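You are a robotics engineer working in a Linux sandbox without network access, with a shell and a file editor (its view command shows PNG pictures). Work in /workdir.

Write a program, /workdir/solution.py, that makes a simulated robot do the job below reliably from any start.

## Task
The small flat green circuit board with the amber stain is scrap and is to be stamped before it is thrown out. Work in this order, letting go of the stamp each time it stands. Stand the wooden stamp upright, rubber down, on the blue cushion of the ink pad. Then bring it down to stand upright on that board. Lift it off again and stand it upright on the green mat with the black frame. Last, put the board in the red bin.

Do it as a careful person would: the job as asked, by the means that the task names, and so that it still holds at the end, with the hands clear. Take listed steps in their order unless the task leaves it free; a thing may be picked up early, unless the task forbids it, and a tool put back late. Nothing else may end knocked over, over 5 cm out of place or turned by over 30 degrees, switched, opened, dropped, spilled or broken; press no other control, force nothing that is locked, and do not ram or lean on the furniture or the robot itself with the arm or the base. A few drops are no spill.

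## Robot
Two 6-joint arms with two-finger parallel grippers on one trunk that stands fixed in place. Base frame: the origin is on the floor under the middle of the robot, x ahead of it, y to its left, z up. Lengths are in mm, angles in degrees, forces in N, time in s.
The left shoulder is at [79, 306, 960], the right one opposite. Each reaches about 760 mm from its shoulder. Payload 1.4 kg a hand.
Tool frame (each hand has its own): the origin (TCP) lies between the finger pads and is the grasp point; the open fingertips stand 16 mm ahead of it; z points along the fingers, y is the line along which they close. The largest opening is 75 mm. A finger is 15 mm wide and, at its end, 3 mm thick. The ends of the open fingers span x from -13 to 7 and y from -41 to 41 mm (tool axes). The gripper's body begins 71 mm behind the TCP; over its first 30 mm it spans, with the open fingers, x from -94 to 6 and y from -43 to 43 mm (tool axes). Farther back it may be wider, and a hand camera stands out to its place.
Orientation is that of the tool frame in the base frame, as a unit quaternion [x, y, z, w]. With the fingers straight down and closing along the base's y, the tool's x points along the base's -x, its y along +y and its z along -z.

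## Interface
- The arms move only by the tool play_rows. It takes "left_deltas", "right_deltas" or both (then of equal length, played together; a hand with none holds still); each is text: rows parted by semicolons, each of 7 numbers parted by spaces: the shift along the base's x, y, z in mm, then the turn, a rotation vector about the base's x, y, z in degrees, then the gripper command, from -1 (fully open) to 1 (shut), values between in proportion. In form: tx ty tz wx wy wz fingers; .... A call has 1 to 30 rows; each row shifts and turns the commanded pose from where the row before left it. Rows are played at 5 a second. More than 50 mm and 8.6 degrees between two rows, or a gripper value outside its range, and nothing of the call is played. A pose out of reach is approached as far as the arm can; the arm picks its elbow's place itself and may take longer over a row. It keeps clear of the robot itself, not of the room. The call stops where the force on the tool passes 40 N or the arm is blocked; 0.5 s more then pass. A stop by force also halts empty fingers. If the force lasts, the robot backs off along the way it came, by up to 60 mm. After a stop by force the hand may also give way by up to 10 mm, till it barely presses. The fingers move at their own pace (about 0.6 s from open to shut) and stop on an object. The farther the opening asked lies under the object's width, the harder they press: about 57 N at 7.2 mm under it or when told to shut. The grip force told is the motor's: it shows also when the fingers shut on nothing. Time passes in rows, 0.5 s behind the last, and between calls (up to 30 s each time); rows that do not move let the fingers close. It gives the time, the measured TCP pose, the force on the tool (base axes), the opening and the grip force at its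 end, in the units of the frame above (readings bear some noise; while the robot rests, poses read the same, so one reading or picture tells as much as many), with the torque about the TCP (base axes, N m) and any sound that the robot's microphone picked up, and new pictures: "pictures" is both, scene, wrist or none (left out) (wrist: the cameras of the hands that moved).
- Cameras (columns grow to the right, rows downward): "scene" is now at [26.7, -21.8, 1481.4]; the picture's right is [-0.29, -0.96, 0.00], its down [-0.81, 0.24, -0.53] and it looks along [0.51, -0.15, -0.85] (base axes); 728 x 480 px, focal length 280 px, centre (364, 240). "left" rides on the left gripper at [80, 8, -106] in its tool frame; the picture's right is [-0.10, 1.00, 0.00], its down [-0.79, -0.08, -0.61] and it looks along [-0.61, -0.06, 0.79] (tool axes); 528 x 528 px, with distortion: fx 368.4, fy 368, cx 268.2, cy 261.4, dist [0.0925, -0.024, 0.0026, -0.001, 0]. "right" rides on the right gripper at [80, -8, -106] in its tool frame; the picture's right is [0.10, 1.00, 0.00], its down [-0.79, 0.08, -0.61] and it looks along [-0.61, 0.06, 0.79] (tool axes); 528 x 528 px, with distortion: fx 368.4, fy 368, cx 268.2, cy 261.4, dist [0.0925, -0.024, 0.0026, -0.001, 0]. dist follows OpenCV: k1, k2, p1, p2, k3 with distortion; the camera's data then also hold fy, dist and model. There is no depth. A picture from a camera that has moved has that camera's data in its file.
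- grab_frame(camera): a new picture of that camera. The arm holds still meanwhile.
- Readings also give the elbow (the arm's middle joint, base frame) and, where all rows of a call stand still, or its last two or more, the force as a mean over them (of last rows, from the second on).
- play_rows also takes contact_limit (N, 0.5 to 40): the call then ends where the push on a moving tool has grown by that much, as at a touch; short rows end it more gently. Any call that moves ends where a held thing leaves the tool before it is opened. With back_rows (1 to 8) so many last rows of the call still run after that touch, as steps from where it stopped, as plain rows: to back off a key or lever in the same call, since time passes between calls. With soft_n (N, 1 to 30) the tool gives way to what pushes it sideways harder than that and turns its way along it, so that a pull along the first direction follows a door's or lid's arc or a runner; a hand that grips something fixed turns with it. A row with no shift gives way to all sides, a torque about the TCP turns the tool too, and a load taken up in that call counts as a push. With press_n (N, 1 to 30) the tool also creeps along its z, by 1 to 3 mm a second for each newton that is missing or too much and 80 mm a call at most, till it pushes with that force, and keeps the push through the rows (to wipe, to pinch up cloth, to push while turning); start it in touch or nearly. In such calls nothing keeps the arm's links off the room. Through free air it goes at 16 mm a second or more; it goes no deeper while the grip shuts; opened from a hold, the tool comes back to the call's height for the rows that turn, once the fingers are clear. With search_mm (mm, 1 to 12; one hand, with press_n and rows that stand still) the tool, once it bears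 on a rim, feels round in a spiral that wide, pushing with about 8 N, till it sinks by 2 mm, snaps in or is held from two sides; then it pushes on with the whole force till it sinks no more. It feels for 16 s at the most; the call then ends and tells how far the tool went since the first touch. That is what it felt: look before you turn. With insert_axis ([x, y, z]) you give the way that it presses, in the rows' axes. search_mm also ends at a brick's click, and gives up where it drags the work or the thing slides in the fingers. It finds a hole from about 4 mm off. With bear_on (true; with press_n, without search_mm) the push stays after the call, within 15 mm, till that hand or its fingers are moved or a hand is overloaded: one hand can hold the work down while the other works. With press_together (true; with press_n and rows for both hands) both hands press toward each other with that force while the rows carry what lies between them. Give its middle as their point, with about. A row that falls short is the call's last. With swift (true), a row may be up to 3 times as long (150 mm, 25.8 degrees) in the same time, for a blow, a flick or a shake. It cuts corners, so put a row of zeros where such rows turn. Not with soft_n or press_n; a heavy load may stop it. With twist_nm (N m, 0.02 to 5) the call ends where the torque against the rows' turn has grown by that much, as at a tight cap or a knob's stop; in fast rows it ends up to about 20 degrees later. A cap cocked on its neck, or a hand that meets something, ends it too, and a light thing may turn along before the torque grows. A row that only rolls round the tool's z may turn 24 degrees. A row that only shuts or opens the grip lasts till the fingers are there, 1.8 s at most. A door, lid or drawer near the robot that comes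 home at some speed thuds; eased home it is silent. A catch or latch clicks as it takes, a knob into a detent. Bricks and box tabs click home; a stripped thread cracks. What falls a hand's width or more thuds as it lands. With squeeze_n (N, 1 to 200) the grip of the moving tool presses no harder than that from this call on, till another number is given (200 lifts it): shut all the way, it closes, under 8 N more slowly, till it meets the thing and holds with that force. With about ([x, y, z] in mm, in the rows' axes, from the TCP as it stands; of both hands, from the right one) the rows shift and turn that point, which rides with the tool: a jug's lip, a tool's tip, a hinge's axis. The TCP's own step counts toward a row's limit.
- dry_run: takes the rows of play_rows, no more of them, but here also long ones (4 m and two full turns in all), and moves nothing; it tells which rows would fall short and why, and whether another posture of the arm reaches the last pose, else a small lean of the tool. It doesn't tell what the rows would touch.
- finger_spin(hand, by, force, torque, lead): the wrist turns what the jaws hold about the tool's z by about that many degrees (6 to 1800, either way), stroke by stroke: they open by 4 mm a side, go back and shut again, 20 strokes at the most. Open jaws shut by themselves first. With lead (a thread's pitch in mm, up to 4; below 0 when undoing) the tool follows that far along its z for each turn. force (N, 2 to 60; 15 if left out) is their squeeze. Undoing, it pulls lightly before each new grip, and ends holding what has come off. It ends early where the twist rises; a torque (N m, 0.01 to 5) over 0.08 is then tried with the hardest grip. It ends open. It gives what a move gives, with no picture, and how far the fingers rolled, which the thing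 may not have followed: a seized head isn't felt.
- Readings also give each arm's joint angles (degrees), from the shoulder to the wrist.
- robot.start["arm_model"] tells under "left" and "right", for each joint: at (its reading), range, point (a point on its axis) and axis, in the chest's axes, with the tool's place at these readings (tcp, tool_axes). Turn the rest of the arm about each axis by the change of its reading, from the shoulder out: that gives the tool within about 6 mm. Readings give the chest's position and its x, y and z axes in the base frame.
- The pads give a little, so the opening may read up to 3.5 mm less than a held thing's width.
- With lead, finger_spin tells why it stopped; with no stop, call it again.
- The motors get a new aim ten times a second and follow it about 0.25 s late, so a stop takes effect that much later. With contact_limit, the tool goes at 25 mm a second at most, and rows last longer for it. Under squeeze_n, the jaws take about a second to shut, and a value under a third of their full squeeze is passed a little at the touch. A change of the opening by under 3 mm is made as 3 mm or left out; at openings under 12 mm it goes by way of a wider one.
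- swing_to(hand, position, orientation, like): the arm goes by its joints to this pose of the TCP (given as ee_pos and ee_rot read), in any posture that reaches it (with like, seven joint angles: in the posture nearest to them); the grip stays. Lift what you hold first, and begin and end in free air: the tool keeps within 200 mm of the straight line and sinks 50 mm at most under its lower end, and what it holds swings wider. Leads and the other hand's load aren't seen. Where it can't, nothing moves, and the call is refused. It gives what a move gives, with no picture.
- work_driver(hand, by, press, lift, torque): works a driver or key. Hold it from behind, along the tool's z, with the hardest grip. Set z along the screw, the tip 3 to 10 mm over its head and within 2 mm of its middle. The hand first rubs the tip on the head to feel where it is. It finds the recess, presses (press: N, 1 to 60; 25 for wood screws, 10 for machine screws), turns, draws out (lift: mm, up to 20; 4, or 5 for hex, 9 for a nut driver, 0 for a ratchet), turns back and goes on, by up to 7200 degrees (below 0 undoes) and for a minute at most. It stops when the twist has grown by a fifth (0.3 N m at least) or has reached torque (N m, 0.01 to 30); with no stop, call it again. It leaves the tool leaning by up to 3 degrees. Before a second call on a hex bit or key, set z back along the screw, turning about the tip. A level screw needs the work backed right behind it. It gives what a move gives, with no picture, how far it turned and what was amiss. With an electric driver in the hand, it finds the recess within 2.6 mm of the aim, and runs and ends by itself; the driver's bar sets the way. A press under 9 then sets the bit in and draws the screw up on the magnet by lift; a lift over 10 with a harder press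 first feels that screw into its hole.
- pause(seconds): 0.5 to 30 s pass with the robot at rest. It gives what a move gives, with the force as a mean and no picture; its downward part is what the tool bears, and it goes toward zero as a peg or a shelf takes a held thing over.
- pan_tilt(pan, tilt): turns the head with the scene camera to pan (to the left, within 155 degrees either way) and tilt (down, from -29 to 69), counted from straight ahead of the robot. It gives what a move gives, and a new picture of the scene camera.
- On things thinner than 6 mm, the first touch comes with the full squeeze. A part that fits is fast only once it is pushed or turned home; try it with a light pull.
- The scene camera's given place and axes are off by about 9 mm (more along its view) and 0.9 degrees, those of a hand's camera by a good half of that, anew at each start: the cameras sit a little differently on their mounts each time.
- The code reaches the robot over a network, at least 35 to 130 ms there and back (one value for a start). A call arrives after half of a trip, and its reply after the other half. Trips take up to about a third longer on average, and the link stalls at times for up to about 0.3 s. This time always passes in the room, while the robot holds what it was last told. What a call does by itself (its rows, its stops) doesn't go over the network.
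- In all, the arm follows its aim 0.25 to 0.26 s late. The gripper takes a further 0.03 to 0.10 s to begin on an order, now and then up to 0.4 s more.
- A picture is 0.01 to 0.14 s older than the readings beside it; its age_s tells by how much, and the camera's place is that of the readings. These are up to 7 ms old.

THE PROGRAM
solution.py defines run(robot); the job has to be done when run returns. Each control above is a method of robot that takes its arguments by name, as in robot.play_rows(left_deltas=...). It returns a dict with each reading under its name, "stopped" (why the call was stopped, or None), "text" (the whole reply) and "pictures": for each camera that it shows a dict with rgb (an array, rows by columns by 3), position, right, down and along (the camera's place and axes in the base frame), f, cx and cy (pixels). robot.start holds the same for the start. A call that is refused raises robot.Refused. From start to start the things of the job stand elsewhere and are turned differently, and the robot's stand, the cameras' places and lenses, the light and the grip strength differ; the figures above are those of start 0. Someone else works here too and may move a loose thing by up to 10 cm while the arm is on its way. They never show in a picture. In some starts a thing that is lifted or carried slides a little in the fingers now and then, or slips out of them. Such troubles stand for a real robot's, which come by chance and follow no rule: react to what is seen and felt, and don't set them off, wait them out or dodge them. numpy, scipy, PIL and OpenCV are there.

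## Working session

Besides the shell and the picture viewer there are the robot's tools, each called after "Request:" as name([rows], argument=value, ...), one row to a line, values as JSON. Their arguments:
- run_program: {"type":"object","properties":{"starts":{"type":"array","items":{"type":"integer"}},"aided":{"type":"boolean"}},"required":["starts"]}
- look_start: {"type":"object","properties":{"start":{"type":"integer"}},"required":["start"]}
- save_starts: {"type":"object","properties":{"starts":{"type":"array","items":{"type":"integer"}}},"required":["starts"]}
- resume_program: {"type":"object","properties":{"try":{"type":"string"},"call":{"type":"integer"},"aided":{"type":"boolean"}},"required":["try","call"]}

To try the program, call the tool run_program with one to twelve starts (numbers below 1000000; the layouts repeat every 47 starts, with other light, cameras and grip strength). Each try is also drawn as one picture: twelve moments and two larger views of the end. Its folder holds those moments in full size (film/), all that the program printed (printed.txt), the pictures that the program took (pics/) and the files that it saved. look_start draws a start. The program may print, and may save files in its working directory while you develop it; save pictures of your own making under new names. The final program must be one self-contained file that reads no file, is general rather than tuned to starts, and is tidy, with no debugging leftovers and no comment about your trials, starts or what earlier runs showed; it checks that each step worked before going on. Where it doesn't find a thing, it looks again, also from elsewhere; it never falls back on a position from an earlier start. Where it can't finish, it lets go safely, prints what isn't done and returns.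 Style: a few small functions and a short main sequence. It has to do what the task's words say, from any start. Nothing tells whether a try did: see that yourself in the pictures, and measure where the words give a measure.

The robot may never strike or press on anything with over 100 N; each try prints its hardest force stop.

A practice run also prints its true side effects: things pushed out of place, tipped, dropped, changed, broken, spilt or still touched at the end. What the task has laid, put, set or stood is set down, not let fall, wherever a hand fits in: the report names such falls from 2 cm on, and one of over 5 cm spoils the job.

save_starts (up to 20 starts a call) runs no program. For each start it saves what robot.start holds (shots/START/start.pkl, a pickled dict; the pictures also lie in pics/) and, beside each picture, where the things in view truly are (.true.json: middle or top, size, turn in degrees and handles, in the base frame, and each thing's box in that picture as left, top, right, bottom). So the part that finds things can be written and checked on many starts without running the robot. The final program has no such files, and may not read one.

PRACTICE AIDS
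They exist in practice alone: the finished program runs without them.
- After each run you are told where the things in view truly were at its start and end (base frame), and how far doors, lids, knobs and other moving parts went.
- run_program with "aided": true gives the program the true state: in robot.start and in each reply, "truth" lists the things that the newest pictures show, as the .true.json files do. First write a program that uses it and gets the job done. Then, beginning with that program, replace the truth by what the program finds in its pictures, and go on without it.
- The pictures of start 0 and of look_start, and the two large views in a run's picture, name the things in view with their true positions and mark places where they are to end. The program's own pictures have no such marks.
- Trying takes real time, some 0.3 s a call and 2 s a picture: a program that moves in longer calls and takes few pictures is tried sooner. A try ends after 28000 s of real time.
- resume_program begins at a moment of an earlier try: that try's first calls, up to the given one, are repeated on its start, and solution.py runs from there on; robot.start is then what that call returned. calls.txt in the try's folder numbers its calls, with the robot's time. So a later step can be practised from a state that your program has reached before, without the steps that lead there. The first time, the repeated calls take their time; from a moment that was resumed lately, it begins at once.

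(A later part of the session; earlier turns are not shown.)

View /workdir/v/a.png

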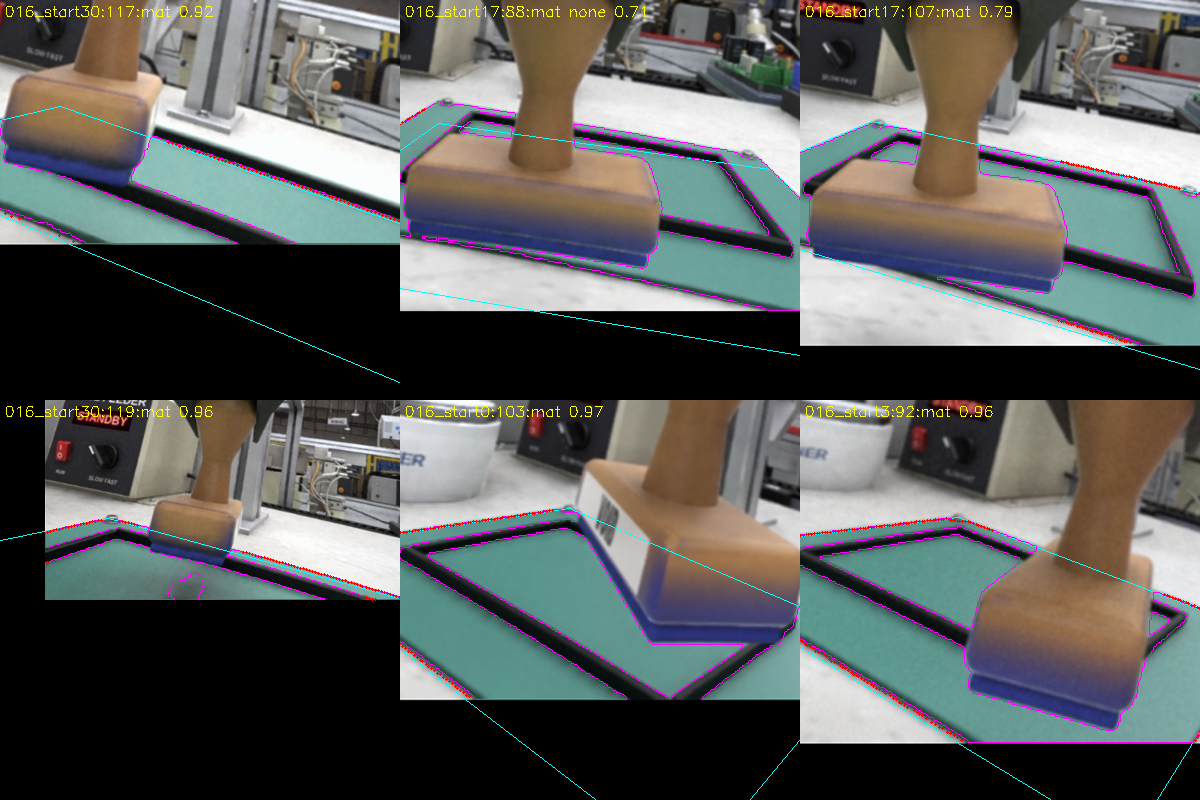

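```bash
cd /workdir && sed -n '/^  2[0-9] /,/stands/p' runs/016_start2/log.txt | cut -c1-140 | head -30
```

```text
  20 track stamp hand ov 0.77 [654.4 127.6 890.2] yaw 60 lean 1.2 err [-1.2 -6.8] 3 true z 885.0 tilt 0 
   > 21 grip take_stamp stand_stamp [654.2 129.6 960.6] lag [ 0.4  1.8  5.3  0.1 -0.7 -0.2] F [-1.5  0.6  1.1] w 29.2
   > 22 follow move take_stamp [650.9 128.9 977.6] lag [-2.   2.5 -7.7  0.1  0.7 -0. ] F [-7.   2.3 -3.7] w 29.2
  23 track stamp hand ov 0.76 [650.2 127.8 907.2] yaw 61 lean 1.2 err [-1.5 -7.5] 3 true z 901.0 tilt 1 
   > 24 follow travel approach [470.3  -6.6 993.7] lag [ -0.   -0.4 -10.8   0.5   0.9  -0.5] F [ 1.7 -1.7 -1.1] w 29.2
  25 find cushion hand ov 0.90 [535.1 -51.5 885. ] yaw 95 lean 0.0 err [  0.1 -17.5] 7 true z 0 tilt None [ -2.3   5.5  -2.9 -12.8]
   > 26 follow travel approach [ 533.9  -50.3 1006.4] lag [-1.3  1.1  1.2 -0.2 -0.1 -0.7] F [-6.6  8.  -3. ] w 29.2
  27 track cushion hand ov 0.86 [530.1 -55.6 882.5] yaw 94 lean 0.9 err [ -4.9 -21.6] 6 true z 0 tilt None [ -2.3   5.5  -2.9 -12.8]
   > 28 follow move settle [529.7 -52.8 987.1] lag [ 0.2  1.4 -0.6  0.3  0.7 -0.2] F [ 3.2 -2.4  2.1] w 29.2
  29 track stamp hand ov 0.77 [529.7 -53.3 915.9] yaw 94 lean 0.4 err [ -6.1 -12.1] 3 true z 911.0 tilt 4 
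   > 30 follow move touch_down [530.1 -53.  979.8] lag [ 0.9  1.4  2.1  0.2  0.4 -0.3] F [ 0.9 -0.4  1.9] w 29.2
   > 31 follow move touch_down [530.6 -54.4 974.6] lag [ 1.4  0.   4.9 -0.3 -0.1 -0.2] F [ 1.5 -1.3  2.3] w 29.2
   > 32 follow move touch_down [532.8 -56.2 974.6] lag [ 3.6 -1.8  8.9 -1.1 -1.1 -0.3] F [ 3.7 -3.4  1.9] w 29.2
   > 33 follow move touch_down [533.9 -57.3 974.3] lag [ 4.7 -2.9 12.6 -1.7 -1.6 -0.2] F [ 4.5 -4.3  3. ] w 29.2
  goal [530.  -55.4 896.5] touched at 6.560042269866926
   > 34 follow relax set_stamp [534.4 -57.3 975. ] lag [ 0.5  0.   0.7 -0.2 -0.3  0. ] F [ 1.5 -1.7 -0.2] w 29.2
   > 35 grip set_stamp stand_stamp [534.4 -56.4 974.1] lag [ 0.5  0.9 -0.2 -0.1 -0.2  0.2] F [-0.8  0.5 -0.2] w 75.1
   > 36 follow move set_stamp [ 470.8  -50.7 1012.2] lag [ 3.4 -0.4 -5.2  0.2  0.2 -0.3] F [ 2.7 -3.4  0.3] w 75.1
   > 37 follow travel park [ 189.6  529.2 1091.4] lag [-0.4 -0.8 -1.4  0.4 -0.1 -0.1] F [-0.1 -3.4 -3.8] w 75.1
  38 find stamp head ov 0.78 [557.7 -60.1 883.2] yaw 97 lean 0.5 err [ 11.6 -13.5] 5 true z 899.0 tilt 0 
  38 track stamp head ov 0.75 [546.1 -58.3 896.6] yaw 98 lean 1.6 err [ -0.9 -11.9] 6 true z 899.0 tilt 0 
  stands cushion spare -8.4
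```

```bash
cd /workdir; ls; wc -l src/*.py; cat src/a_geom.py
```

```text
build.sh
cal.py
col.py
e1.py
e2.py
e3.py
e4.py
e5.py
ed.py
ex0.py
kin0.py
lib.py
mode_board.py
mont.py
pics
runs
shapefit.py
shots
sizefit.py
sizefit2.py
solution.py
src
src_v1
stampset.pkl
start0
t_crop.py
t_crop2.py
t_hand.py
t_head.py
t_hue.py
t_joint.py
t_mkset.py
t_plan.py
t_plan2.py
t_scene.py
t_shape.py
t_stamp.py
t_tip.py
t_true.py
tab.py
v
  139 src/a_geom.py
  266 src/b_see.py
  320 src/c_arm.py
  115 src/d_stamp.py
  190 src/e_board.py
   22 src/f_run.py
   64 src/z_debug.py
 1116 total
"""Stamp the scrap board and put it in the red bin. Lengths in mm, angles in degrees."""
from contextlib import suppress
from itertools import product

import cv2
import numpy as np
from scipy.ndimage import map_coordinates
from scipy.optimize import least_squares
from scipy.spatial.transform import Rotation

inv, norm = np.linalg.inv, np.linalg.norm
BENCH = 885.0
OPEN = 75.0


class Trouble(Exception):
    """A step did not work out; the job takes a new look and tries it again."""


# ---------------------------------------------------------------- poses: 4 x 4 matrices, or arrays of them

def shift(x=0.0, y=0.0, z=0.0):
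    v = np.stack(np.broadcast_arrays(x, y, z), -1)
    T = np.tile(np.eye(4), v.shape[:-1] + (1, 1))
    T[..., :3, 3] = v
    return T


def turn(x=0.0, y=0.0, z=0.0):
    """The pose of a rotation vector."""
    v = np.stack(np.broadcast_arrays(x, y, z), -1)
    T = np.tile(np.eye(4), v.shape[:-1] + (1, 1))
    T[..., :3, :3] = Rotation.from_rotvec(v.reshape(-1, 3), degrees=True).as_matrix().reshape(v.shape + (3,))
    return T


def aim(azimuth, tilt):
    """Fingers down and closing level, then tilted forward toward the azimuth; the camera trails behind."""
    return turn(z=azimuth) @ turn(y=180 - np.asarray(tilt))


def nudged(T, d):
    """T shifted by d[:3] and turned about its own origin by d[3:], both in base axes."""
    out = turn(*d[3:]) @ T
    out[..., :3, 3] = T[:3, 3] + np.transpose(d[:3])
    return out


def step(A, B):
    """The nudge that takes pose A to pose B."""
    return np.r_[B[:3, 3] - A[:3, 3], Rotation.from_matrix(B[:3, :3] @ A[:3, :3].T).as_rotvec(degrees=True)]


def apply(T, points):
    return np.asarray(points, float) @ np.swapaxes(T[..., :3, :3], -1, -2) + T[..., None, :3, 3]


def yaw_of(T):
    return np.degrees(np.arctan2(T[..., 1, 0], T[..., 0, 0]))


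def lean_of(T):
    return np.degrees(np.arccos(T[..., 2, 2].clip(-1, 1)))


def wrap(angle, period=360):
    return (angle + period / 2) % period - period / 2


def distance(A, B):
    return norm(A[..., :2, 3] - B[..., :2, 3], axis=-1)


def agree(A, B, reach, angle=10):
    """Whether a thing seen at A, if seen at all, is still where it was at B."""
    return A is not None and distance(A, B) < reach and abs(wrap(yaw_of(A) - yaw_of(B))) < angle


def risk(margin, scale):
    """A cost that is 1 where a margin is used up, and dies away as it grows."""
    return np.exp(np.clip(-margin / scale, -50, 50))


def grid(*axes):
    """All combinations of the axes' values, as one array for each axis."""
    return np.array(list(product(*axes)), float).T


# ---------------------------------------------------------------- shapes: lists of convex parts

def box(xs, ys, zs):
    return grid(xs, ys, zs).T


def rounded(length, width, low, high, r=2.5):
    return np.vstack([box((-x, x), (-y, y), (low + dz, high - dz))
                      for x, y, dz in ((length - r, width - r, 0), (length, width - r, r), (length - r, width, r))])


def lathe(*profile):
    a = np.radians(np.arange(0, 360, 20))
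    return np.vstack([np.c_[r * np.cos(a), r * np.sin(a), z + 0 * a] for r, z in profile])


SHAPES = {
    'cushion': [box((-50.2, 50.2), (-31.2, 31.2), (14,))],
    'board': [box((-80, 80), (-50, 50), (2.4, 4))],
    'mat': [box((-120, 120), (-90, 90), (0, 3))],
    'bin': [np.vstack([box((-78, 78), (-49, 49), (0,)), box((-78,), (-49, 49), (30,)),
                       box((-19, 78), (-49, 49), (44,))]),
            box((-19, 85), (-53, 53), (41.6, 44))],
    'stamp': [rounded(31.2, 15.2, 10, 17.3),
              lathe((8.8, 17), (7, 36)),
              lathe((7, 36), (10.8, 48), (15, 56), (16, 63), (12.3, 72.4), (0, 78.8))],
}
# The stamp's wood reaches further down only till it is inked, and a white label covers most of one long side.
BLOCK = rounded(31.2, 15.6, 4, 17.3)
LABEL = box((-26, 26), (16,), (0, 15))
# Where the stamp may stand on a thing: half length, half width, height. On the mat, that is inside its frame.
SURFACES = {'cushion': (48, 29, 14), 'board': (80, 50, 4), 'mat': (82, 52, 3)}
# Hue range, least saturation, and the mix of channels that falls off at the thing's outline.
COLOURS = {
    'stamp': (12, 35, 0.2, (1, 0, -1)),
    'cushion': (205, 240, 0.25, (-1, 0, 1)),
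    'board': (37, 157, 0.15, (0, 1, -1)),
    'mat': (157, 195, 0.14, (-1, 1, 0)),
    'bin': (-15, 12, 0.30, (1, -1, 0)),
}
# The stamp stands, lies on a long side, or lies on one end of its block.
STAMP_RESTS = [np.eye(4), shift(z=16) @ turn(x=90), shift(z=30) @ turn(y=104)]


def hand_shape(opening):
    """The two fingers and the gripper's body, in the tool frame."""
    finger = np.array([(6, 0, 16), (-2, 0, 16), (6, 3, 16), (-14, 0, 3), (7, 21, -50), (7, 0, -70),
                       (-75, 0, -60), (-75, 18, -70), (7, 21, -70)], float) + (0, opening / 2, 0)
    return [finger, finger * (1, -1, 1), box((-94, 8), (-50, 50), (-100, -61))]
```

```bash
cd /workdir; cat src/b_see.py
```

```text
# ---------------------------------------------------------------- seeing

EDGE_TRIM = 3.0


class Eye:
    """What has been learnt about a camera's pose error: a twist and a height, with their covariance."""

    def __init__(self, twist, height):
        self.error = np.zeros(4)
        self.cov = np.diag([twist, twist, twist, height]) ** 2.0

    def true(self, read, more=0.0):
        e = self.error + more
        return shift(z=e[3]) @ read @ turn(*e[:3])

    def read(self, true):
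        return shift(z=-self.error[3]) @ true @ turn(*-self.error[:3])


class View:
    """A picture, white-balanced on the bench, from a camera at `mount` on a carrier read at `carrier`."""

    def __init__(self, picture, eye, carrier=None, mount=np.eye(4)):
        self.eye, self.mount, self.close = eye, mount, carrier is not None
        self.carrier = camera_pose(picture) if carrier is None else carrier
        self.K = np.array([[picture['f'], 0, picture['cx']], [0, picture.get('fy', picture['f']), picture['cy']],
                           [0, 0, 1]])
        self.dist = np.array(picture.get('dist', np.zeros(5)), float)
        rgb = cv2.GaussianBlur(picture['rgb'].astype(np.float32), (0, 0), 0.7)
        pale = rgb[rgb.min(2) >= 0.7 * rgb.max(2)]
        self.rgb = rgb / np.median(pale[pale.sum(1) >= 0.75 * np.percentile(pale.sum(1), 97)], 0).clip(1)
        self.hsv = cv2.cvtColor(self.rgb, cv2.COLOR_RGB2HSV)
        self.hidden = np.ones(rgb.shape[:2], bool)
        self.hidden[3:-3, 3:-3] = False

    def pose(self, more=0.0):
        return self.eye.true(self.carrier, more) @ self.mount

    def pixels(self, points):
        p = apply(inv(self.pose()), points)
        xy = p[:, :2] / p[:, 2:].clip(5)
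        r2 = (xy ** 2).sum(1, keepdims=True).clip(0, 1.5)
        xy = xy * (1 + self.dist[0] * r2 + self.dist[1] * r2 ** 2)
        return xy * self.K.diagonal()[:2] + self.K[:2, 2]

    def rays(self, pixels):
        """Pixels as points on the undistorted image plane at distance 1."""
        return cv2.undistortPoints(np.reshape(pixels, (-1, 1, 2)).astype(float), self.K, self.dist)[:, 0]

    def at_height(self, pixel, z):
        T = self.pose()
        ray = T[:3, :3] @ np.r_[self.rays(pixel)[0], 1]
        return T[:3, 3] + ray * (z - T[2, 3]) / min(ray[2], -0.01)

    def draw(self, shape, T, grow=0):
        mask = np.zeros(self.hidden.shape, np.uint8)
        for part in shape:
            hull = cv2.convexHull((self.pixels(apply(T, part)) * 8).clip(-1e5, 1e5).astype(np.int32))
            cv2.fillConvexPoly(mask, hull, 1, shift=3)
        return cv2.dilate(mask, np.ones((2 * grow + 1,) * 2)) > 0

    def coloured(self, name):
        low, high, saturation, _ = COLOURS[name]
        h, s, v = cv2.split(self.hsv)
        if name == 'stamp':  # shaded wood takes on the green of what it stands on; bright yellow is the stain
            high, s = np.where(v < 0.7, 54, high), s * (s < 0.78)
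        mask = ((h - low) % 360 < high - low) & (s > saturation) & (s * v > 0.08)
        return cv2.medianBlur(mask.astype(np.uint8), 3) > 0 if name == 'stamp' else cv2.morphologyEx(mask.astype(np.uint8), cv2.MORPH_OPEN, np.ones((3, 3))) > 0


def camera_pose(picture):
    T = shift(*picture['position'])
    T[:3, :3] = Rotation.from_matrix(np.c_[picture['right'], picture['down'], picture['along']]).as_matrix()
    return T


def outline(view, name, mask):
    """The mask filled in, and rays through its visible outline, set to a fraction of a pixel."""
    disc = cv2.getStructuringElement(cv2.MORPH_ELLIPSE, (2 * int(mask.sum() ** 0.5 / 7) + 1,) * 2)
    closed = cv2.morphologyEx(mask.astype(np.uint8), cv2.MORPH_CLOSE, disc) if name == 'stamp' else mask
    contours = cv2.findContours(closed.astype(np.uint8), cv2.RETR_EXTERNAL, cv2.CHAIN_APPROX_NONE)[0]
    if name != 'stamp':
        contours = [cv2.convexHull(np.vstack(contours))]
    filled = cv2.drawContours(np.zeros(mask.shape, np.uint8), contours, -1, 1, -1)
    p = np.vstack(cv2.findContours(filled, cv2.RETR_EXTERNAL, cv2.CHAIN_APPROX_NONE)[0])[:, 0]
    p = p[(cv2.dilate(mask.astype(np.uint8), np.ones((3, 3))) > view.hidden)[p[:, 1], p[:, 0]]]
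    p = p[::len(p) // 200 + 1]
    smooth = cv2.GaussianBlur(filled.astype(np.float32), (0, 0), 2)
    n = -np.stack(np.gradient(smooth)[::-1], -1)[p[:, 1], p[:, 0]]
    n /= norm(n, axis=1, keepdims=True) + 1e-9
    s = np.arange(-3, 3.6, 0.5)
    line = p[:, None] + n[:, None] * s[:, None]
    profile = map_coordinates(view.rgb @ COLOURS[name][3], line.transpose(2, 0, 1)[::-1], order=1, mode='nearest')
    fall = (-np.diff(profile)).clip(0) ** 2
    p = p + n * (fall @ (s[1:] - 0.25) / (fall.sum(1) + 1e-9))[:, None]
    sharpness = fall.max(1, initial=0) ** 0.5
    p = p[sharpness > max(0.009, 0.5 * (name == 'stamp') * np.percentile(np.r_[sharpness, 0], 75))]
    return filled > 0, view.rays(p) if len(p) >= 20 else None


def outline_gaps(shape, T, rays):
    """How far outside of the shape's silhouette each ray passes; T is the shape's pose from the camera."""
    gaps = []
    for part in shape:
        p = apply(T, part)
        p = p[:, :2] / p[:, 2:].clip(5)
        hull = p[cv2.convexHull(p.astype(np.float32), returnPoints=False)[:, 0]]
        side = np.roll(hull, -1, 0) - hull
        n = side[:, ::-1] * (1, -1) / (norm(side, axis=1, keepdims=True) + 1e-12)
        gaps.append((rays @ n.T - (hull * n).sum(1)).max(1))
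    return np.min(gaps, 0)


def fit(view, name, rays, start, spread, learn=False, first=(0, 0, 0), rough=0.2):
    """The pose near `start` whose silhouette follows the rays, its cost, and what it teaches about the camera."""
    root = np.linalg.cholesky(inv(view.eye.cov)).T
    focal, fixed = view.K[0, 0], inv(view.pose())
    x = np.r_[first, np.zeros(7 if learn else 3)]

    def residuals(x, soft, weight):
        T = (inv(view.pose(x[6:])) if learn else fixed) @ nudged(start, x[:6])
        gaps = outline_gaps(SHAPES[name], T, rays)
        if name == 'stamp':
            for other in (np.minimum(gaps, outline_gaps([BLOCK], T, rays)),
                          outline_gaps([LABEL * (1, np.sign(inv(T)[1, 3]), 1)], T, rays)):
                gaps = np.where(abs(other) < abs(gaps), other, gaps)
        gaps = np.sign(gaps) * soft * np.sqrt(np.log1p((gaps * focal / soft) ** 2) * weight / len(rays))
        return np.r_[gaps, x[:6] / spread, root @ x[6:] if learn else []]

    for stage in ((rough * focal * norm(rays.std(0)) + 3, 2), (3, 10), (1, 40)):
        result = least_squares(residuals, x, args=stage, x_scale=3.0, max_nfev=30, ftol=1e-4)
        x = result.x
    lesson = (x[6:], inv(result.jac.T @ result.jac)[6:, 6:]) if learn else (0.0, view.eye.cov)
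    view.cost = result.cost
    return nudged(start, x[:6]), result.cost, lesson


def overlap(view, name, T, mask):
    model, shown = view.draw(SHAPES[name], T), ~view.hidden
    return (model & mask & shown).sum() / max(((model | mask) & shown).sum(), 1)


def patches(view, name, height, near, within):
    """Masks of the thing's colour that may be the thing, each with the spot on the bench where it lies."""
    size = np.ptp(np.vstack(SHAPES[name]), axis=0)
    _, labels, stats, centres = cv2.connectedComponentsWithStats(view.coloured(name).astype(np.uint8))
    spots = {i: view.at_height(centres[i], height + size[2] / 2) for i in np.argsort(-stats[:, 4])
             if i and stats[i, 4] >= 12}
    spots = {i: spot for i, spot in spots.items() if (abs(spot[:2] - near) < within).all()}
    while spots:
        first, spot = next(iter(spots.items()))
        group = [i for i in spots if norm(spots[i] - spot) < 0.6 * size.max() + 35]
        mask = np.isin(labels, group)
        spots = {i: s for i, s in spots.items() if i not in group}
        full = view.draw(SHAPES[name], shift(*spot[:2], height)).sum()
        if 0.2 * full < mask.sum() < 2.2 * full:
            yield mask, view.at_height(np.argwhere(mask).mean(0)[::-1], height + size[2] / 2)


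def trial_poses(name, spot, height):
    """Ways in which the thing may rest with its middle over the spot."""
    rests = STAMP_RESTS if name == 'stamp' else [np.eye(4)]
    middle = np.vstack(SHAPES[name])[:, 2].max() * 0.45
    for rest in rests:
        for yaw in range(0, 360 if name == 'bin' or rest[2, 3] else 180, 20):
            yield shift(*spot[:2], height) @ turn(z=yaw) @ shift(*-rest[:2, 2] * middle) @ rest


def find(view, name, guess=None, height=BENCH):
    """The pose of a thing at rest, anywhere on the bench or near the guess; None where it isn't seen."""
    near, within = ((595, 0), (305, 720)) if guess is None else (guess[:2, 3], 220)
    spread = np.array([60, 60, 5, 3, 3, 60] if name == 'stamp' else [60, 60, 0.5, 0.2, 0.2, 60])
    found = []
    for mask, spot in patches(view, name, height, near, within):
        mask, rays = outline(view, name, mask)
        if rays is None:
            continue
        starts = sorted(trial_poses(name, spot, height), key=lambda T: -overlap(view, name, T, mask))
        starts = starts[:4 if name in ('stamp', 'bin') else 2] + ([] if guess is None else [guess])
        fits = [fit(view, name, rays, start, spread, view.close and name != 'stamp') for start in starts]
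        T, view.cost, lesson = min(fits, key=lambda f: f[1] + (0 if guess is None else distance(f[0], guess) / 15))
        found.append((overlap(view, name, view.pose() @ inv(view.pose(lesson[0])) @ T, mask), T, lesson))
    score, T, lesson = max(found, key=lambda f: f[0], default=(0, None, None))
    view.last = score
    if score < (0.75 if view.close and name != 'stamp' else 0.55):
        return None
    view.eye.error, view.eye.cov = view.eye.error + lesson[0], lesson[1]
    if guess is not None and name != 'bin' and (T[:3, 0] @ guess[:3, 0]) < 0:
        T = T @ turn(z=180)
    return T


def offset(view, name, T, mask):
    """The shift that gives the thing's silhouette about the middle and the size of the mask."""
    model = view.draw(SHAPES[name], T) & ~view.hidden
    depth = apply(inv(view.pose()) @ T, np.vstack(SHAPES[name]))[:, 2].mean()
    old, new = (np.r_[view.rays(np.argwhere(m).mean(0)[::-1])[0], 1] * depth for m in (model, mask & ~view.hidden))
    return view.pose()[:3, :3] @ (new * np.clip(model.sum() / mask.sum(), 0.6, 1.6) ** 0.5 - old)


def track(view, name, guess, spread):
    """The pose of a thing that should be within `spread` of the guess; None where it isn't."""
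    coloured, expected = view.coloured(name) & ~view.hidden, view.draw(SHAPES[name], guess, int(view.K[0, 0] / 25))
    labels = cv2.connectedComponents(coloured.astype(np.uint8))[1]
    hits = np.bincount(labels[coloured & expected], minlength=1)
    if hits.max() < 20 or (expected & ~view.hidden).sum() < 20:
        return None
    mask, rays = outline(view, name, np.isin(labels, np.flatnonzero(hits > 0.03 * hits.max())))
    if rays is None:
        return None
    fits = [fit(view, name, rays, guess, np.array(spread), first=first, rough=rough)
            for first, rough in product(((0, 0, 0), offset(view, name, guess, mask)), (0, 0.2))]
    T, view.cost, _ = min(fits, key=lambda f: f[1])
    view.last = overlap(view, name, T, mask)
    return T if overlap(view, name, T, mask) > 0.55 else None


def bare_bench(view):
    """Where the picture shows the pale top of the bench."""
    bare = (view.hsv[..., 1] < 0.17) & (view.hsv[..., 2] > 0.62)
    return cv2.morphologyEx(bare.astype(np.uint8), cv2.MORPH_CLOSE, np.ones((3, 3))) > 0


def sample(view, image, x, y):
    """The image's values at these places on the bench; nan where they are out of sight."""
    points = np.stack(np.broadcast_arrays(x, y, BENCH), -1)
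    pixels = view.pixels(points.reshape(-1, 3))
    values = map_coordinates(np.where(view.hidden, np.nan, image), pixels.T[::-1], order=1, cval=np.nan)
    return values.reshape(points.shape[:-1])


def front_edge(view, xs, ys):
    """The x of the bench's front edge, at those of the ys where bare bench is seen to begin behind its dark trim."""
    light = sample(view, view.hsv[..., 2], xs, ys[:, None])
    bare = sample(view, bare_bench(view), xs, ys[:, None]) > 0.5
    begins = np.array([bare[:, i + 2:i + 14].all(1) & (light[:, i - 8:i - 2] < 0.55).any(1) & ~bare[:, i - 2]
                       for i in range(8, len(xs) - 14)]).T
    edges = np.full(len(ys), np.nan)
    for row in np.flatnonzero(begins.any(1)):
        i = begins[row].argmax() + 8
        edges[row] = xs[i - 2 + np.nan_to_num(np.diff(light[row, i - 2:i + 8])).argmax()] - EDGE_TRIM
    return edges[np.isfinite(edges)]


def camera_mount(views):
    """A hand camera's true place on its gripper, from where the two dark fingertips show in its pictures."""
    view, tips = views[0], np.array([(4.5, -39, 16), (4.5, 39, 16)])
    dark = np.all([(v.hsv[..., 2] < 0.55) & (np.ptp(v.rgb, axis=2) < 0.12) for v in views], 0)
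    seen = []
    for u, v in view.pixels(apply(view.eye.true(view.carrier), tips)).astype(int):
        labels = cv2.connectedComponents(dark[v - 35:v + 35, u - 35:u + 35].astype(np.uint8))[1]
        rows, columns = np.nonzero(labels == np.bincount(labels[-1], minlength=2)[1:].argmax() + 1)
        if len(rows) == 0 or rows.min() == 0:
            return None
        seen.append((u - 35 + columns[rows < rows.min() + 4].mean(), v - 35 + rows.min()))

    def gaps(d):
        p = apply(inv(shift(*d) @ view.mount), tips)
        return np.r_[(p[:, :2] / p[:, 2:] - view.rays(seen)).ravel() * view.K[0, 0], d / 6]

    result = least_squares(gaps, np.zeros(3))
    view.last = result.x, result.cost, np.array(seen).ravel()
    return shift(*result.x) @ view.mount if result.cost < 6 else None
```

```bash
cd /workdir; cat src/c_arm.py
```

```text
# ---------------------------------------------------------------- moving

class Ground:
    """How high things stand on the bench, judged from where the head's camera sees it bare."""
    XS, YS = np.arange(0.0, 1000, 5), np.arange(-900.0, 900, 5)

    def __init__(self, view, things):
        edges = front_edge(view, np.arange(230, 520, 1.5), np.arange(-400.0, 400, 10))
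        if len(edges) < 10:
            raise Trouble('the edge of the bench is not seen')
        self.edge, self.stamp = np.percentile(edges, 30), things.get('stamp')
        heights = np.where(bare_bench(view), 0.0, 45.0)
        for name, height in (('cushion', 17), ('mat', 10), ('board', 5), ('stamp', 0)):
            if name in things:
                shape = [box((-58, 58), (-112, 112), (0, 16))] if name == 'cushion' else SHAPES[name]
                heights[view.draw(shape, things[name], 4) & (heights > 0)] = height
        heights = np.nan_to_num(sample(view, heights, self.XS[:, None], self.YS), nan=45)
        heights[self.XS < self.edge + 12] = 0
        self.heights = cv2.dilate(cv2.erode(heights, np.ones((2, 2))), np.ones((6, 6)))

    def clearance(self, poses, points):
        """How far the lowest of the points stays above whatever is under it, for each pose."""
        x, y, z = np.moveaxis(apply(poses, points), -1, 0)
        top = self.heights[(x / 5).astype(int).clip(0, len(self.XS) - 1),
                           ((y - self.YS[0]) / 5).astype(int).clip(0, len(self.YS) - 1)]
        top = BENCH + np.where(x < self.edge - 6, -60, top)
        if self.stamp is not None:
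            near = np.hypot(x - self.stamp[0, 3], y - self.stamp[1, 3]) < 45
            top = np.where(near, self.stamp[2, 3] + 80, top)
        return (z - top).min(-1)


JOINT_RANGES = np.array([(-140, 140), (-88, 118), (22, 175), (-88, 88), (-88, 88), (-118, 118)])
WRIST_TO_TCP = shift(44, 0, 166.2)
FINGERS = np.vstack([box((-4, 6), (-41, 41), (16,)), box((-28, 7), (-47, 47), (-15,))])
GRIPPER = np.vstack([box((-94, -44, 8), (-52, 0, 52), (-60, -110, -170)), box((70, 98), (-20, 20), (-104, -128))])
HAND = np.vstack([FINGERS, GRIPPER])


class Arm:
    """One arm. Poses are true ones, as far as its camera has told; `read` and `command` are the motors' own."""

    def __init__(self, robot, name):
        self.robot, self.name, self.reply = robot, name, robot.start
        self.side = 1 if name == 'left' else -1
        self.shoulder = shift(60, 300 * self.side, 960)
        self.command, self.bias = self.read(), np.zeros(6)
        self.eye, self.mount = Eye(2.5, 6), inv(self.read()) @ camera_pose(robot.start['pictures'][name])
        self.opening, self.calibrated, self.last_look = OPEN, False, self.joints(self.read())
        self.load, self.way_back = np.zeros((0, 3)), []

    def read(self):
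        T = shift(*self.reply[self.name + '_ee_pos'])
        T[:3, :3] = Rotation.from_quat(self.reply[self.name + '_ee_rot']).as_matrix()
        return T

    def pose(self):
        return self.eye.true(self.read())

    def width(self):
        return self.reply[self.name + '_grip_width']

    def forward(self, joints):
        q = np.moveaxis(joints, -1, 0)
        return (self.shoulder @ turn(z=q[0]) @ shift(x=20) @ turn(y=q[1]) @ shift(z=264) @ turn(y=q[2])
                @ shift(-60, 0, 245) @ turn(y=q[3]) @ shift(z=74) @ turn(x=q[4]) @ turn(z=q[5]) @ WRIST_TO_TCP)

    def joints(self, poses):
        """Joint angles for the poses; beyond reach the elbow's angle runs on out of its range."""
        wrist = inv(self.shoulder) @ poses @ inv(WRIST_TO_TCP)
        yaw = np.arctan2(wrist[..., 1, 3], wrist[..., 0, 3])
        M = turn(z=-np.degrees(yaw)) @ wrist
        pitch = (np.arctan2(M[..., 0, 2], M[..., 2, 2]) + np.pi / 4) % (2 * np.pi) - np.pi / 4
        r, z = M[..., 0, 3] - 20 - 74 * np.sin(pitch), M[..., 2, 3] - 74 * np.cos(pitch)
        upper, fore, offset = 264, np.hypot(60, 245), np.arctan2(60, 245)
        cosine = (r * r + z * z - upper ** 2 - fore ** 2) / (2 * upper * fore)
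        bend = np.arccos(cosine.clip(-1, 1)) - (cosine - 1).clip(0)
        lean = np.arctan2(r, z) - np.arctan2(fore * np.sin(bend), upper + fore * np.cos(bend))
        return np.degrees(np.stack([yaw, lean, bend + offset, pitch - lean - bend - offset,
                                    np.arcsin(-M[..., 1, 2].clip(-1, 1)), np.arctan2(M[..., 1, 0], M[..., 1, 1])], -1))

    def ease(self, poses):
        """The least room that any joint has left at these poses."""
        q = self.joints(self.eye.read(poses))
        room = np.minimum(q - JOINT_RANGES[:, 0], JOINT_RANGES[:, 1] - q)
        return (room * (1, 1, 0.5, 1, 1, 1)).min(-1)

    def play(self, commands, openings=None):
        """Plays commanded poses as rows, and one more that stands still."""
        openings = [self.opening] * len(commands) if openings is None else list(openings)
        rows = []
        for command, self.opening in zip([*commands, commands[-1]], openings + openings[-1:]):
            rows.append(' '.join(f'{v:.3f}' for v in (*step(self.command, command), 1 - 2 * self.opening / OPEN)))
            self.command = command
        for first in range(0, len(rows), 30):
            self.reply = self.robot.play_rows(**{self.name + '_deltas': ';'.join(rows[first:first + 30])})
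            if self.reply['stopped'] or 'out of reach' in self.reply['text']:
                self.command, self.bias = self.read(), np.zeros(6)
                raise Trouble(f"the {self.name} arm stopped: {self.reply['stopped'] or 'out of reach'}")

    def follow(self, route, pace):
        """Follows closely spaced commanded poses, starting and ending gently, by `pace` mm a row at the most."""
        turns = Rotation.from_matrix(route[1:, :3, :3] @ route[:-1, :3, :3].transpose(0, 2, 1)).magnitude()
        length = np.cumsum(np.maximum(norm(np.diff(route[:, :3, 3], axis=0), axis=1), 340 * turns))
        t = np.linspace(0, 1, int(1.5 * length[-1] / pace) + 2)[1:]
        self.play([*route[1 + np.searchsorted(length, length[-1] * (3 - 2 * t[:-1]) * t[:-1] ** 2)], route[-1]])

    def line(self, command):
        return nudged(self.command, np.outer(step(self.command, command), np.linspace(0, 1, 241)))

    def move(self, goal, pace=25):
        """Goes straight to a pose nearby."""
        self.follow(self.line(nudged(self.eye.read(goal), self.bias)), pace)

    def settle(self, goal, pace=25):
        """Goes straight to a pose nearby, and makes up for the sag and friction of the joints."""
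        for _ in range(4):
            self.move(goal, pace)
            miss = step(self.read(), self.eye.read(goal))
            if norm(miss[:3]) < 2 and norm(miss[3:]) < 1:
                return
            self.bias = (self.bias + 0.9 * miss).clip((-15, -15, -20, -4, -4, -4), (15, 15, 20, 4, 4, 4))

    def travel(self, goal, ground):
        """Goes to a pose by the lowest way that clears the ground: straight if it can, else joint by joint."""
        self.bias, line = np.zeros(6), self.line(self.eye.read(goal))
        t = np.linspace(0, 1, len(line))
        arch = np.minimum(1, 6 * np.minimum(t, 1 - t))
        a, b = self.joints(line[0]), self.joints(line[-1])
        routes = [shift(z=lift * arch) @ line for lift in (0, 15, 30, 50, 80)]
        routes += [self.forward(a + np.outer(t, b - a) - np.outer(arch, (0, lift, 0, 0, 0, 0)))
                   for lift in (0, 3, 6, 10, 15, 22)]

        def merit(route):
            ease = self.ease(self.eye.true(route))
            if ease.min() < min(1, ease[0], ease[-1]) - 0.1 or abs(np.diff(self.joints(route), axis=0)).max() > 4:
                return -np.inf
            room = ground.clearance(self.eye.true(route), np.vstack([HAND, self.load]))
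            return min(0, (room + 3 - np.minimum(room[0] + 100 * t, room[-1] + 100 * (1 - t)).clip(max=24)).min())

        self.follow(max(routes, key=merit), 38)

    def touch_down(self, goal, push=8):
        """Lowers the hand to about `goal`, till it is held up `push` mm above its command. Gives the height there."""
        self.move(shift(z=10) @ goal, 10)
        free = self.read()[2, 3] - self.command[2, 3]
        for height in range(2, -40, -4):
            before = self.read()[2, 3]
            self.move(shift(z=height) @ goal, 6)
            if self.read()[2, 3] - self.command[2, 3] > free + push and before - self.read()[2, 3] < 2:
                return self.pose()[2, 3] - goal[2, 3]
        raise Trouble('nothing was felt under the hand')

    def relax(self):
        """Stops pushing: the command comes back to where the hand is."""
        self.bias = np.zeros(6)
        self.follow(self.line(self.read()), 10)

    def grip(self, opening):
        self.play([self.command] * 6, np.interp(range(6), (-1, 3), (self.width(), opening)))
        if opening:
            self.load, self.way_back = np.zeros((0, 3)), []

    def let_go(self, ground):
        """Puts what the hand holds back where it was taken from, opens the hand and draws it away."""
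        way = []
        with suppress(Trouble):
            if self.way_back:
                self.travel(shift(z=30) @ self.eye.true(self.way_back[0]), ground)
                self.follow(self.line(self.way_back[0]), 8)
                way = self.way_back[1:]
        self.grip(OPEN)
        if ground is not None and ground.clearance(self.pose(), HAND) < 60:
            for command in way or [shift(z=15) @ self.command @ shift(z=-60)]:
                self.follow(self.line(command), 15)

    def look(self, at_load=False):
        """A view from the hand's camera. The more the posture has changed, the less its known error is trusted."""
        picture = self.robot.grab_frame(camera=self.name)['pictures'][self.name]
        change, self.last_look = norm(self.joints(self.read()) - self.last_look), self.joints(self.read())
        self.eye.cov = self.eye.cov + np.diag((0.3 + change / 40) * np.array([1, 1, 1, 4])) ** 2
        view = View(picture, self.eye, self.read(), self.mount)
        view.hidden |= view.draw(hand_shape(self.width()), self.pose(), 7 if self.calibrated else 16)
        if len(self.load) and not at_load:
            view.hidden |= view.draw([self.load], self.pose(), 10)
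        return view

    def parked(self):
        return shift(190, 530 * self.side, 1080) @ aim(60 * self.side, 30)


def viewpoints(arm, ground, spot):
    """Poses from which the hand's camera looks down on a spot on the bench: the easiest first, each unlike the last."""
    azimuth, tilt, away = grid(range(-120, 121, 10), range(0, 61, 5), (125, 145, 170))
    poses = shift(*spot[:2], BENCH) @ aim(azimuth, tilt) @ shift(x=15, z=-away)
    straight = np.degrees(np.arctan2(*(spot[:2] - arm.shoulder[:2, 3])[::-1]))
    cost = (risk(arm.ease(poses) - 4, 3) + risk(ground.clearance(poses, HAND) - 25, 6)
            + tilt / 150 + abs(azimuth - straight) / 600 + abs(away - 145) / 400)
    while cost.min() < 1.2:
        best = cost.argmin()
        yield poses[best]
        cost[abs(azimuth - azimuth[best]) < 25] = np.inf


def vantage(arm, ground, pose, points):
    """A pose near the given one and of the same bearing, from which the hand's camera sees all the points."""
    x, y, z = grid(range(-120, 121, 20), range(-120, 121, 20), (0, 25, 50))
    poses = shift(x, y, z) @ pose
    p = apply(inv(poses @ arm.mount), points)
    beyond = (abs(p[..., :2] / p[..., 2:].clip(5) - (0, -0.2)) - (0.62, 0.42)).max(-1).clip(0).mean(-1)
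    return poses[(risk(arm.ease(poses) - 2, 3) + risk(ground.clearance(poses, np.vstack([HAND, arm.load])) - 22, 6)
                  + 6 * beyond + norm([x, y, z], axis=0) / 400).argmin()]


class Job:
    """The robot, and what it last saw of the bench."""

    def __init__(self, robot):
        self.robot, self.things, self.ground = robot, {}, None
        self.arms = Arm(robot, 'left'), Arm(robot, 'right')

    def park(self):
        for arm in self.arms:
            if self.ground is None:
                arm.move(shift(*arm.pose()[:2, 3], max(1000, arm.pose()[2, 3])) @ aim(0, 5))
                arm.follow(arm.forward(np.linspace(arm.joints(arm.command), arm.joints(arm.parked()), 241)), 38)
            elif norm(step(arm.pose(), arm.parked())) > 30:
                arm.travel(arm.parked(), self.ground)

    def let_go(self):
        for arm in self.arms:
            with suppress(Trouble, self.robot.Refused):
                arm.let_go(self.ground)

    def head_view(self, pan=0, tilt=53):
        return View(self.robot.pan_tilt(pan=pan, tilt=tilt)['pictures']['scene'], Eye(0.1, 0.1))

    def survey(self, *needed):
        """Moves the arms out of the way and finds the things, turning the head where one is missing."""
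        self.park()
        self.things = {}
        for count, (pan, tilt) in enumerate([(0, 53), (25, 50), (-25, 50), (0, 62), (0, 42)]):
            view = self.head_view(pan, tilt)
            self.find_all(view)
            if count == 0:
                self.ground = Ground(view, self.things)
            if all(name in self.things for name in needed):
                return
        raise Trouble('not seen: ' + ', '.join(name for name in needed if name not in self.things))

    def find_all(self, view):
        """Adds the things that are still missing. The stamp may stand on one of them and hide a part of it."""
        stamp, border = find(view, 'stamp'), view.hidden.copy()
        if stamp is not None:
            view.hidden |= view.draw([*SHAPES['stamp'], BLOCK], stamp, 2)
        found = {name: find(view, name) for name in SHAPES if name != 'stamp' and name not in self.things}
        self.things |= {name: T for name, T in found.items() if T is not None}
        view.hidden = border
        if stamp is not None and 'stamp' not in self.things:
            seen = track(view, 'stamp', shift(z=self.height_at(stamp) - BENCH) @ stamp, (30, 30, 2, 3, 3, 20))
            self.things['stamp'] = stamp if seen is None else seen

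    def height_at(self, T):
        """The height of the surface under a pose."""
        for name, (length, width, height) in SURFACES.items():
            if name in self.things and (abs((inv(self.things[name]) @ T)[:2, 3]) < (length + 15, width + 15)).all():
                return BENCH + height
        return BENCH

    def inspect(self, arm, name):
        """Finds a thing with a hand's camera; gives the view too."""
        for pose in viewpoints(arm, self.ground, self.things[name][:3, 3]):
            arm.travel(pose, self.ground)
            view = arm.look()
            if (T := find(view, name, self.things[name])) is not None:
                self.things[name] = T
                return T, view
        raise Trouble(f'the {arm.name} hand does not see the {name}')

    def approach(self, arm, name, choose):
        """Brings the hand by sight to the first of the poses that choose(thing) gives in the thing's frame.

        The arm's error changes with its posture, so the thing is found anew with the hand turned as it will work:
        first from where it shows whole, then from the first pose. Gives the poses in the base frame.
        """
        for count in range(4):
            before = self.things[name]
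            tools, corners = choose(before), apply(before, np.vstack(SHAPES[name]))
            arm.travel(vantage(arm, self.ground, before @ tools[0], corners), self.ground)
            far = find(arm.look(), name, before)
            if far is None:
                raise Trouble(f'the {name} is not where it was')
            self.things[name] = far
            if agree(far, before, 50, 15):
                arm.travel(far @ tools[0], self.ground)
                near = track(arm.look(), name, far, (6, 6, 4, 1, 1, 2))
                if agree(near, far, 20):
                    return near @ tools
                if count and agree(far, before, 8):
                    return far @ tools
        raise Trouble(f'the {name} keeps moving')

    def calibrate(self, arm):
        """Learns where the hand's camera sits and how the hand truly leans, from a few looks at a flat thing."""
        if arm.calibrated:
            return
        name = min(('cushion', 'board'), key=lambda n: distance(self.things[n], arm.shoulder) + 100 * (n != 'board')
                   if n in self.things else np.inf)
        views = []
        for pose in viewpoints(arm, self.ground, self.things[name][:3, 3]):
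            arm.travel(pose, self.ground)
            views.append(arm.look())
            if len(views) >= 3 and (mount := camera_mount(views)) is not None:
                arm.mount, arm.calibrated = mount, True
                break
        for view in views:
            view.mount = arm.mount
            find(view, name, self.things[name])
```

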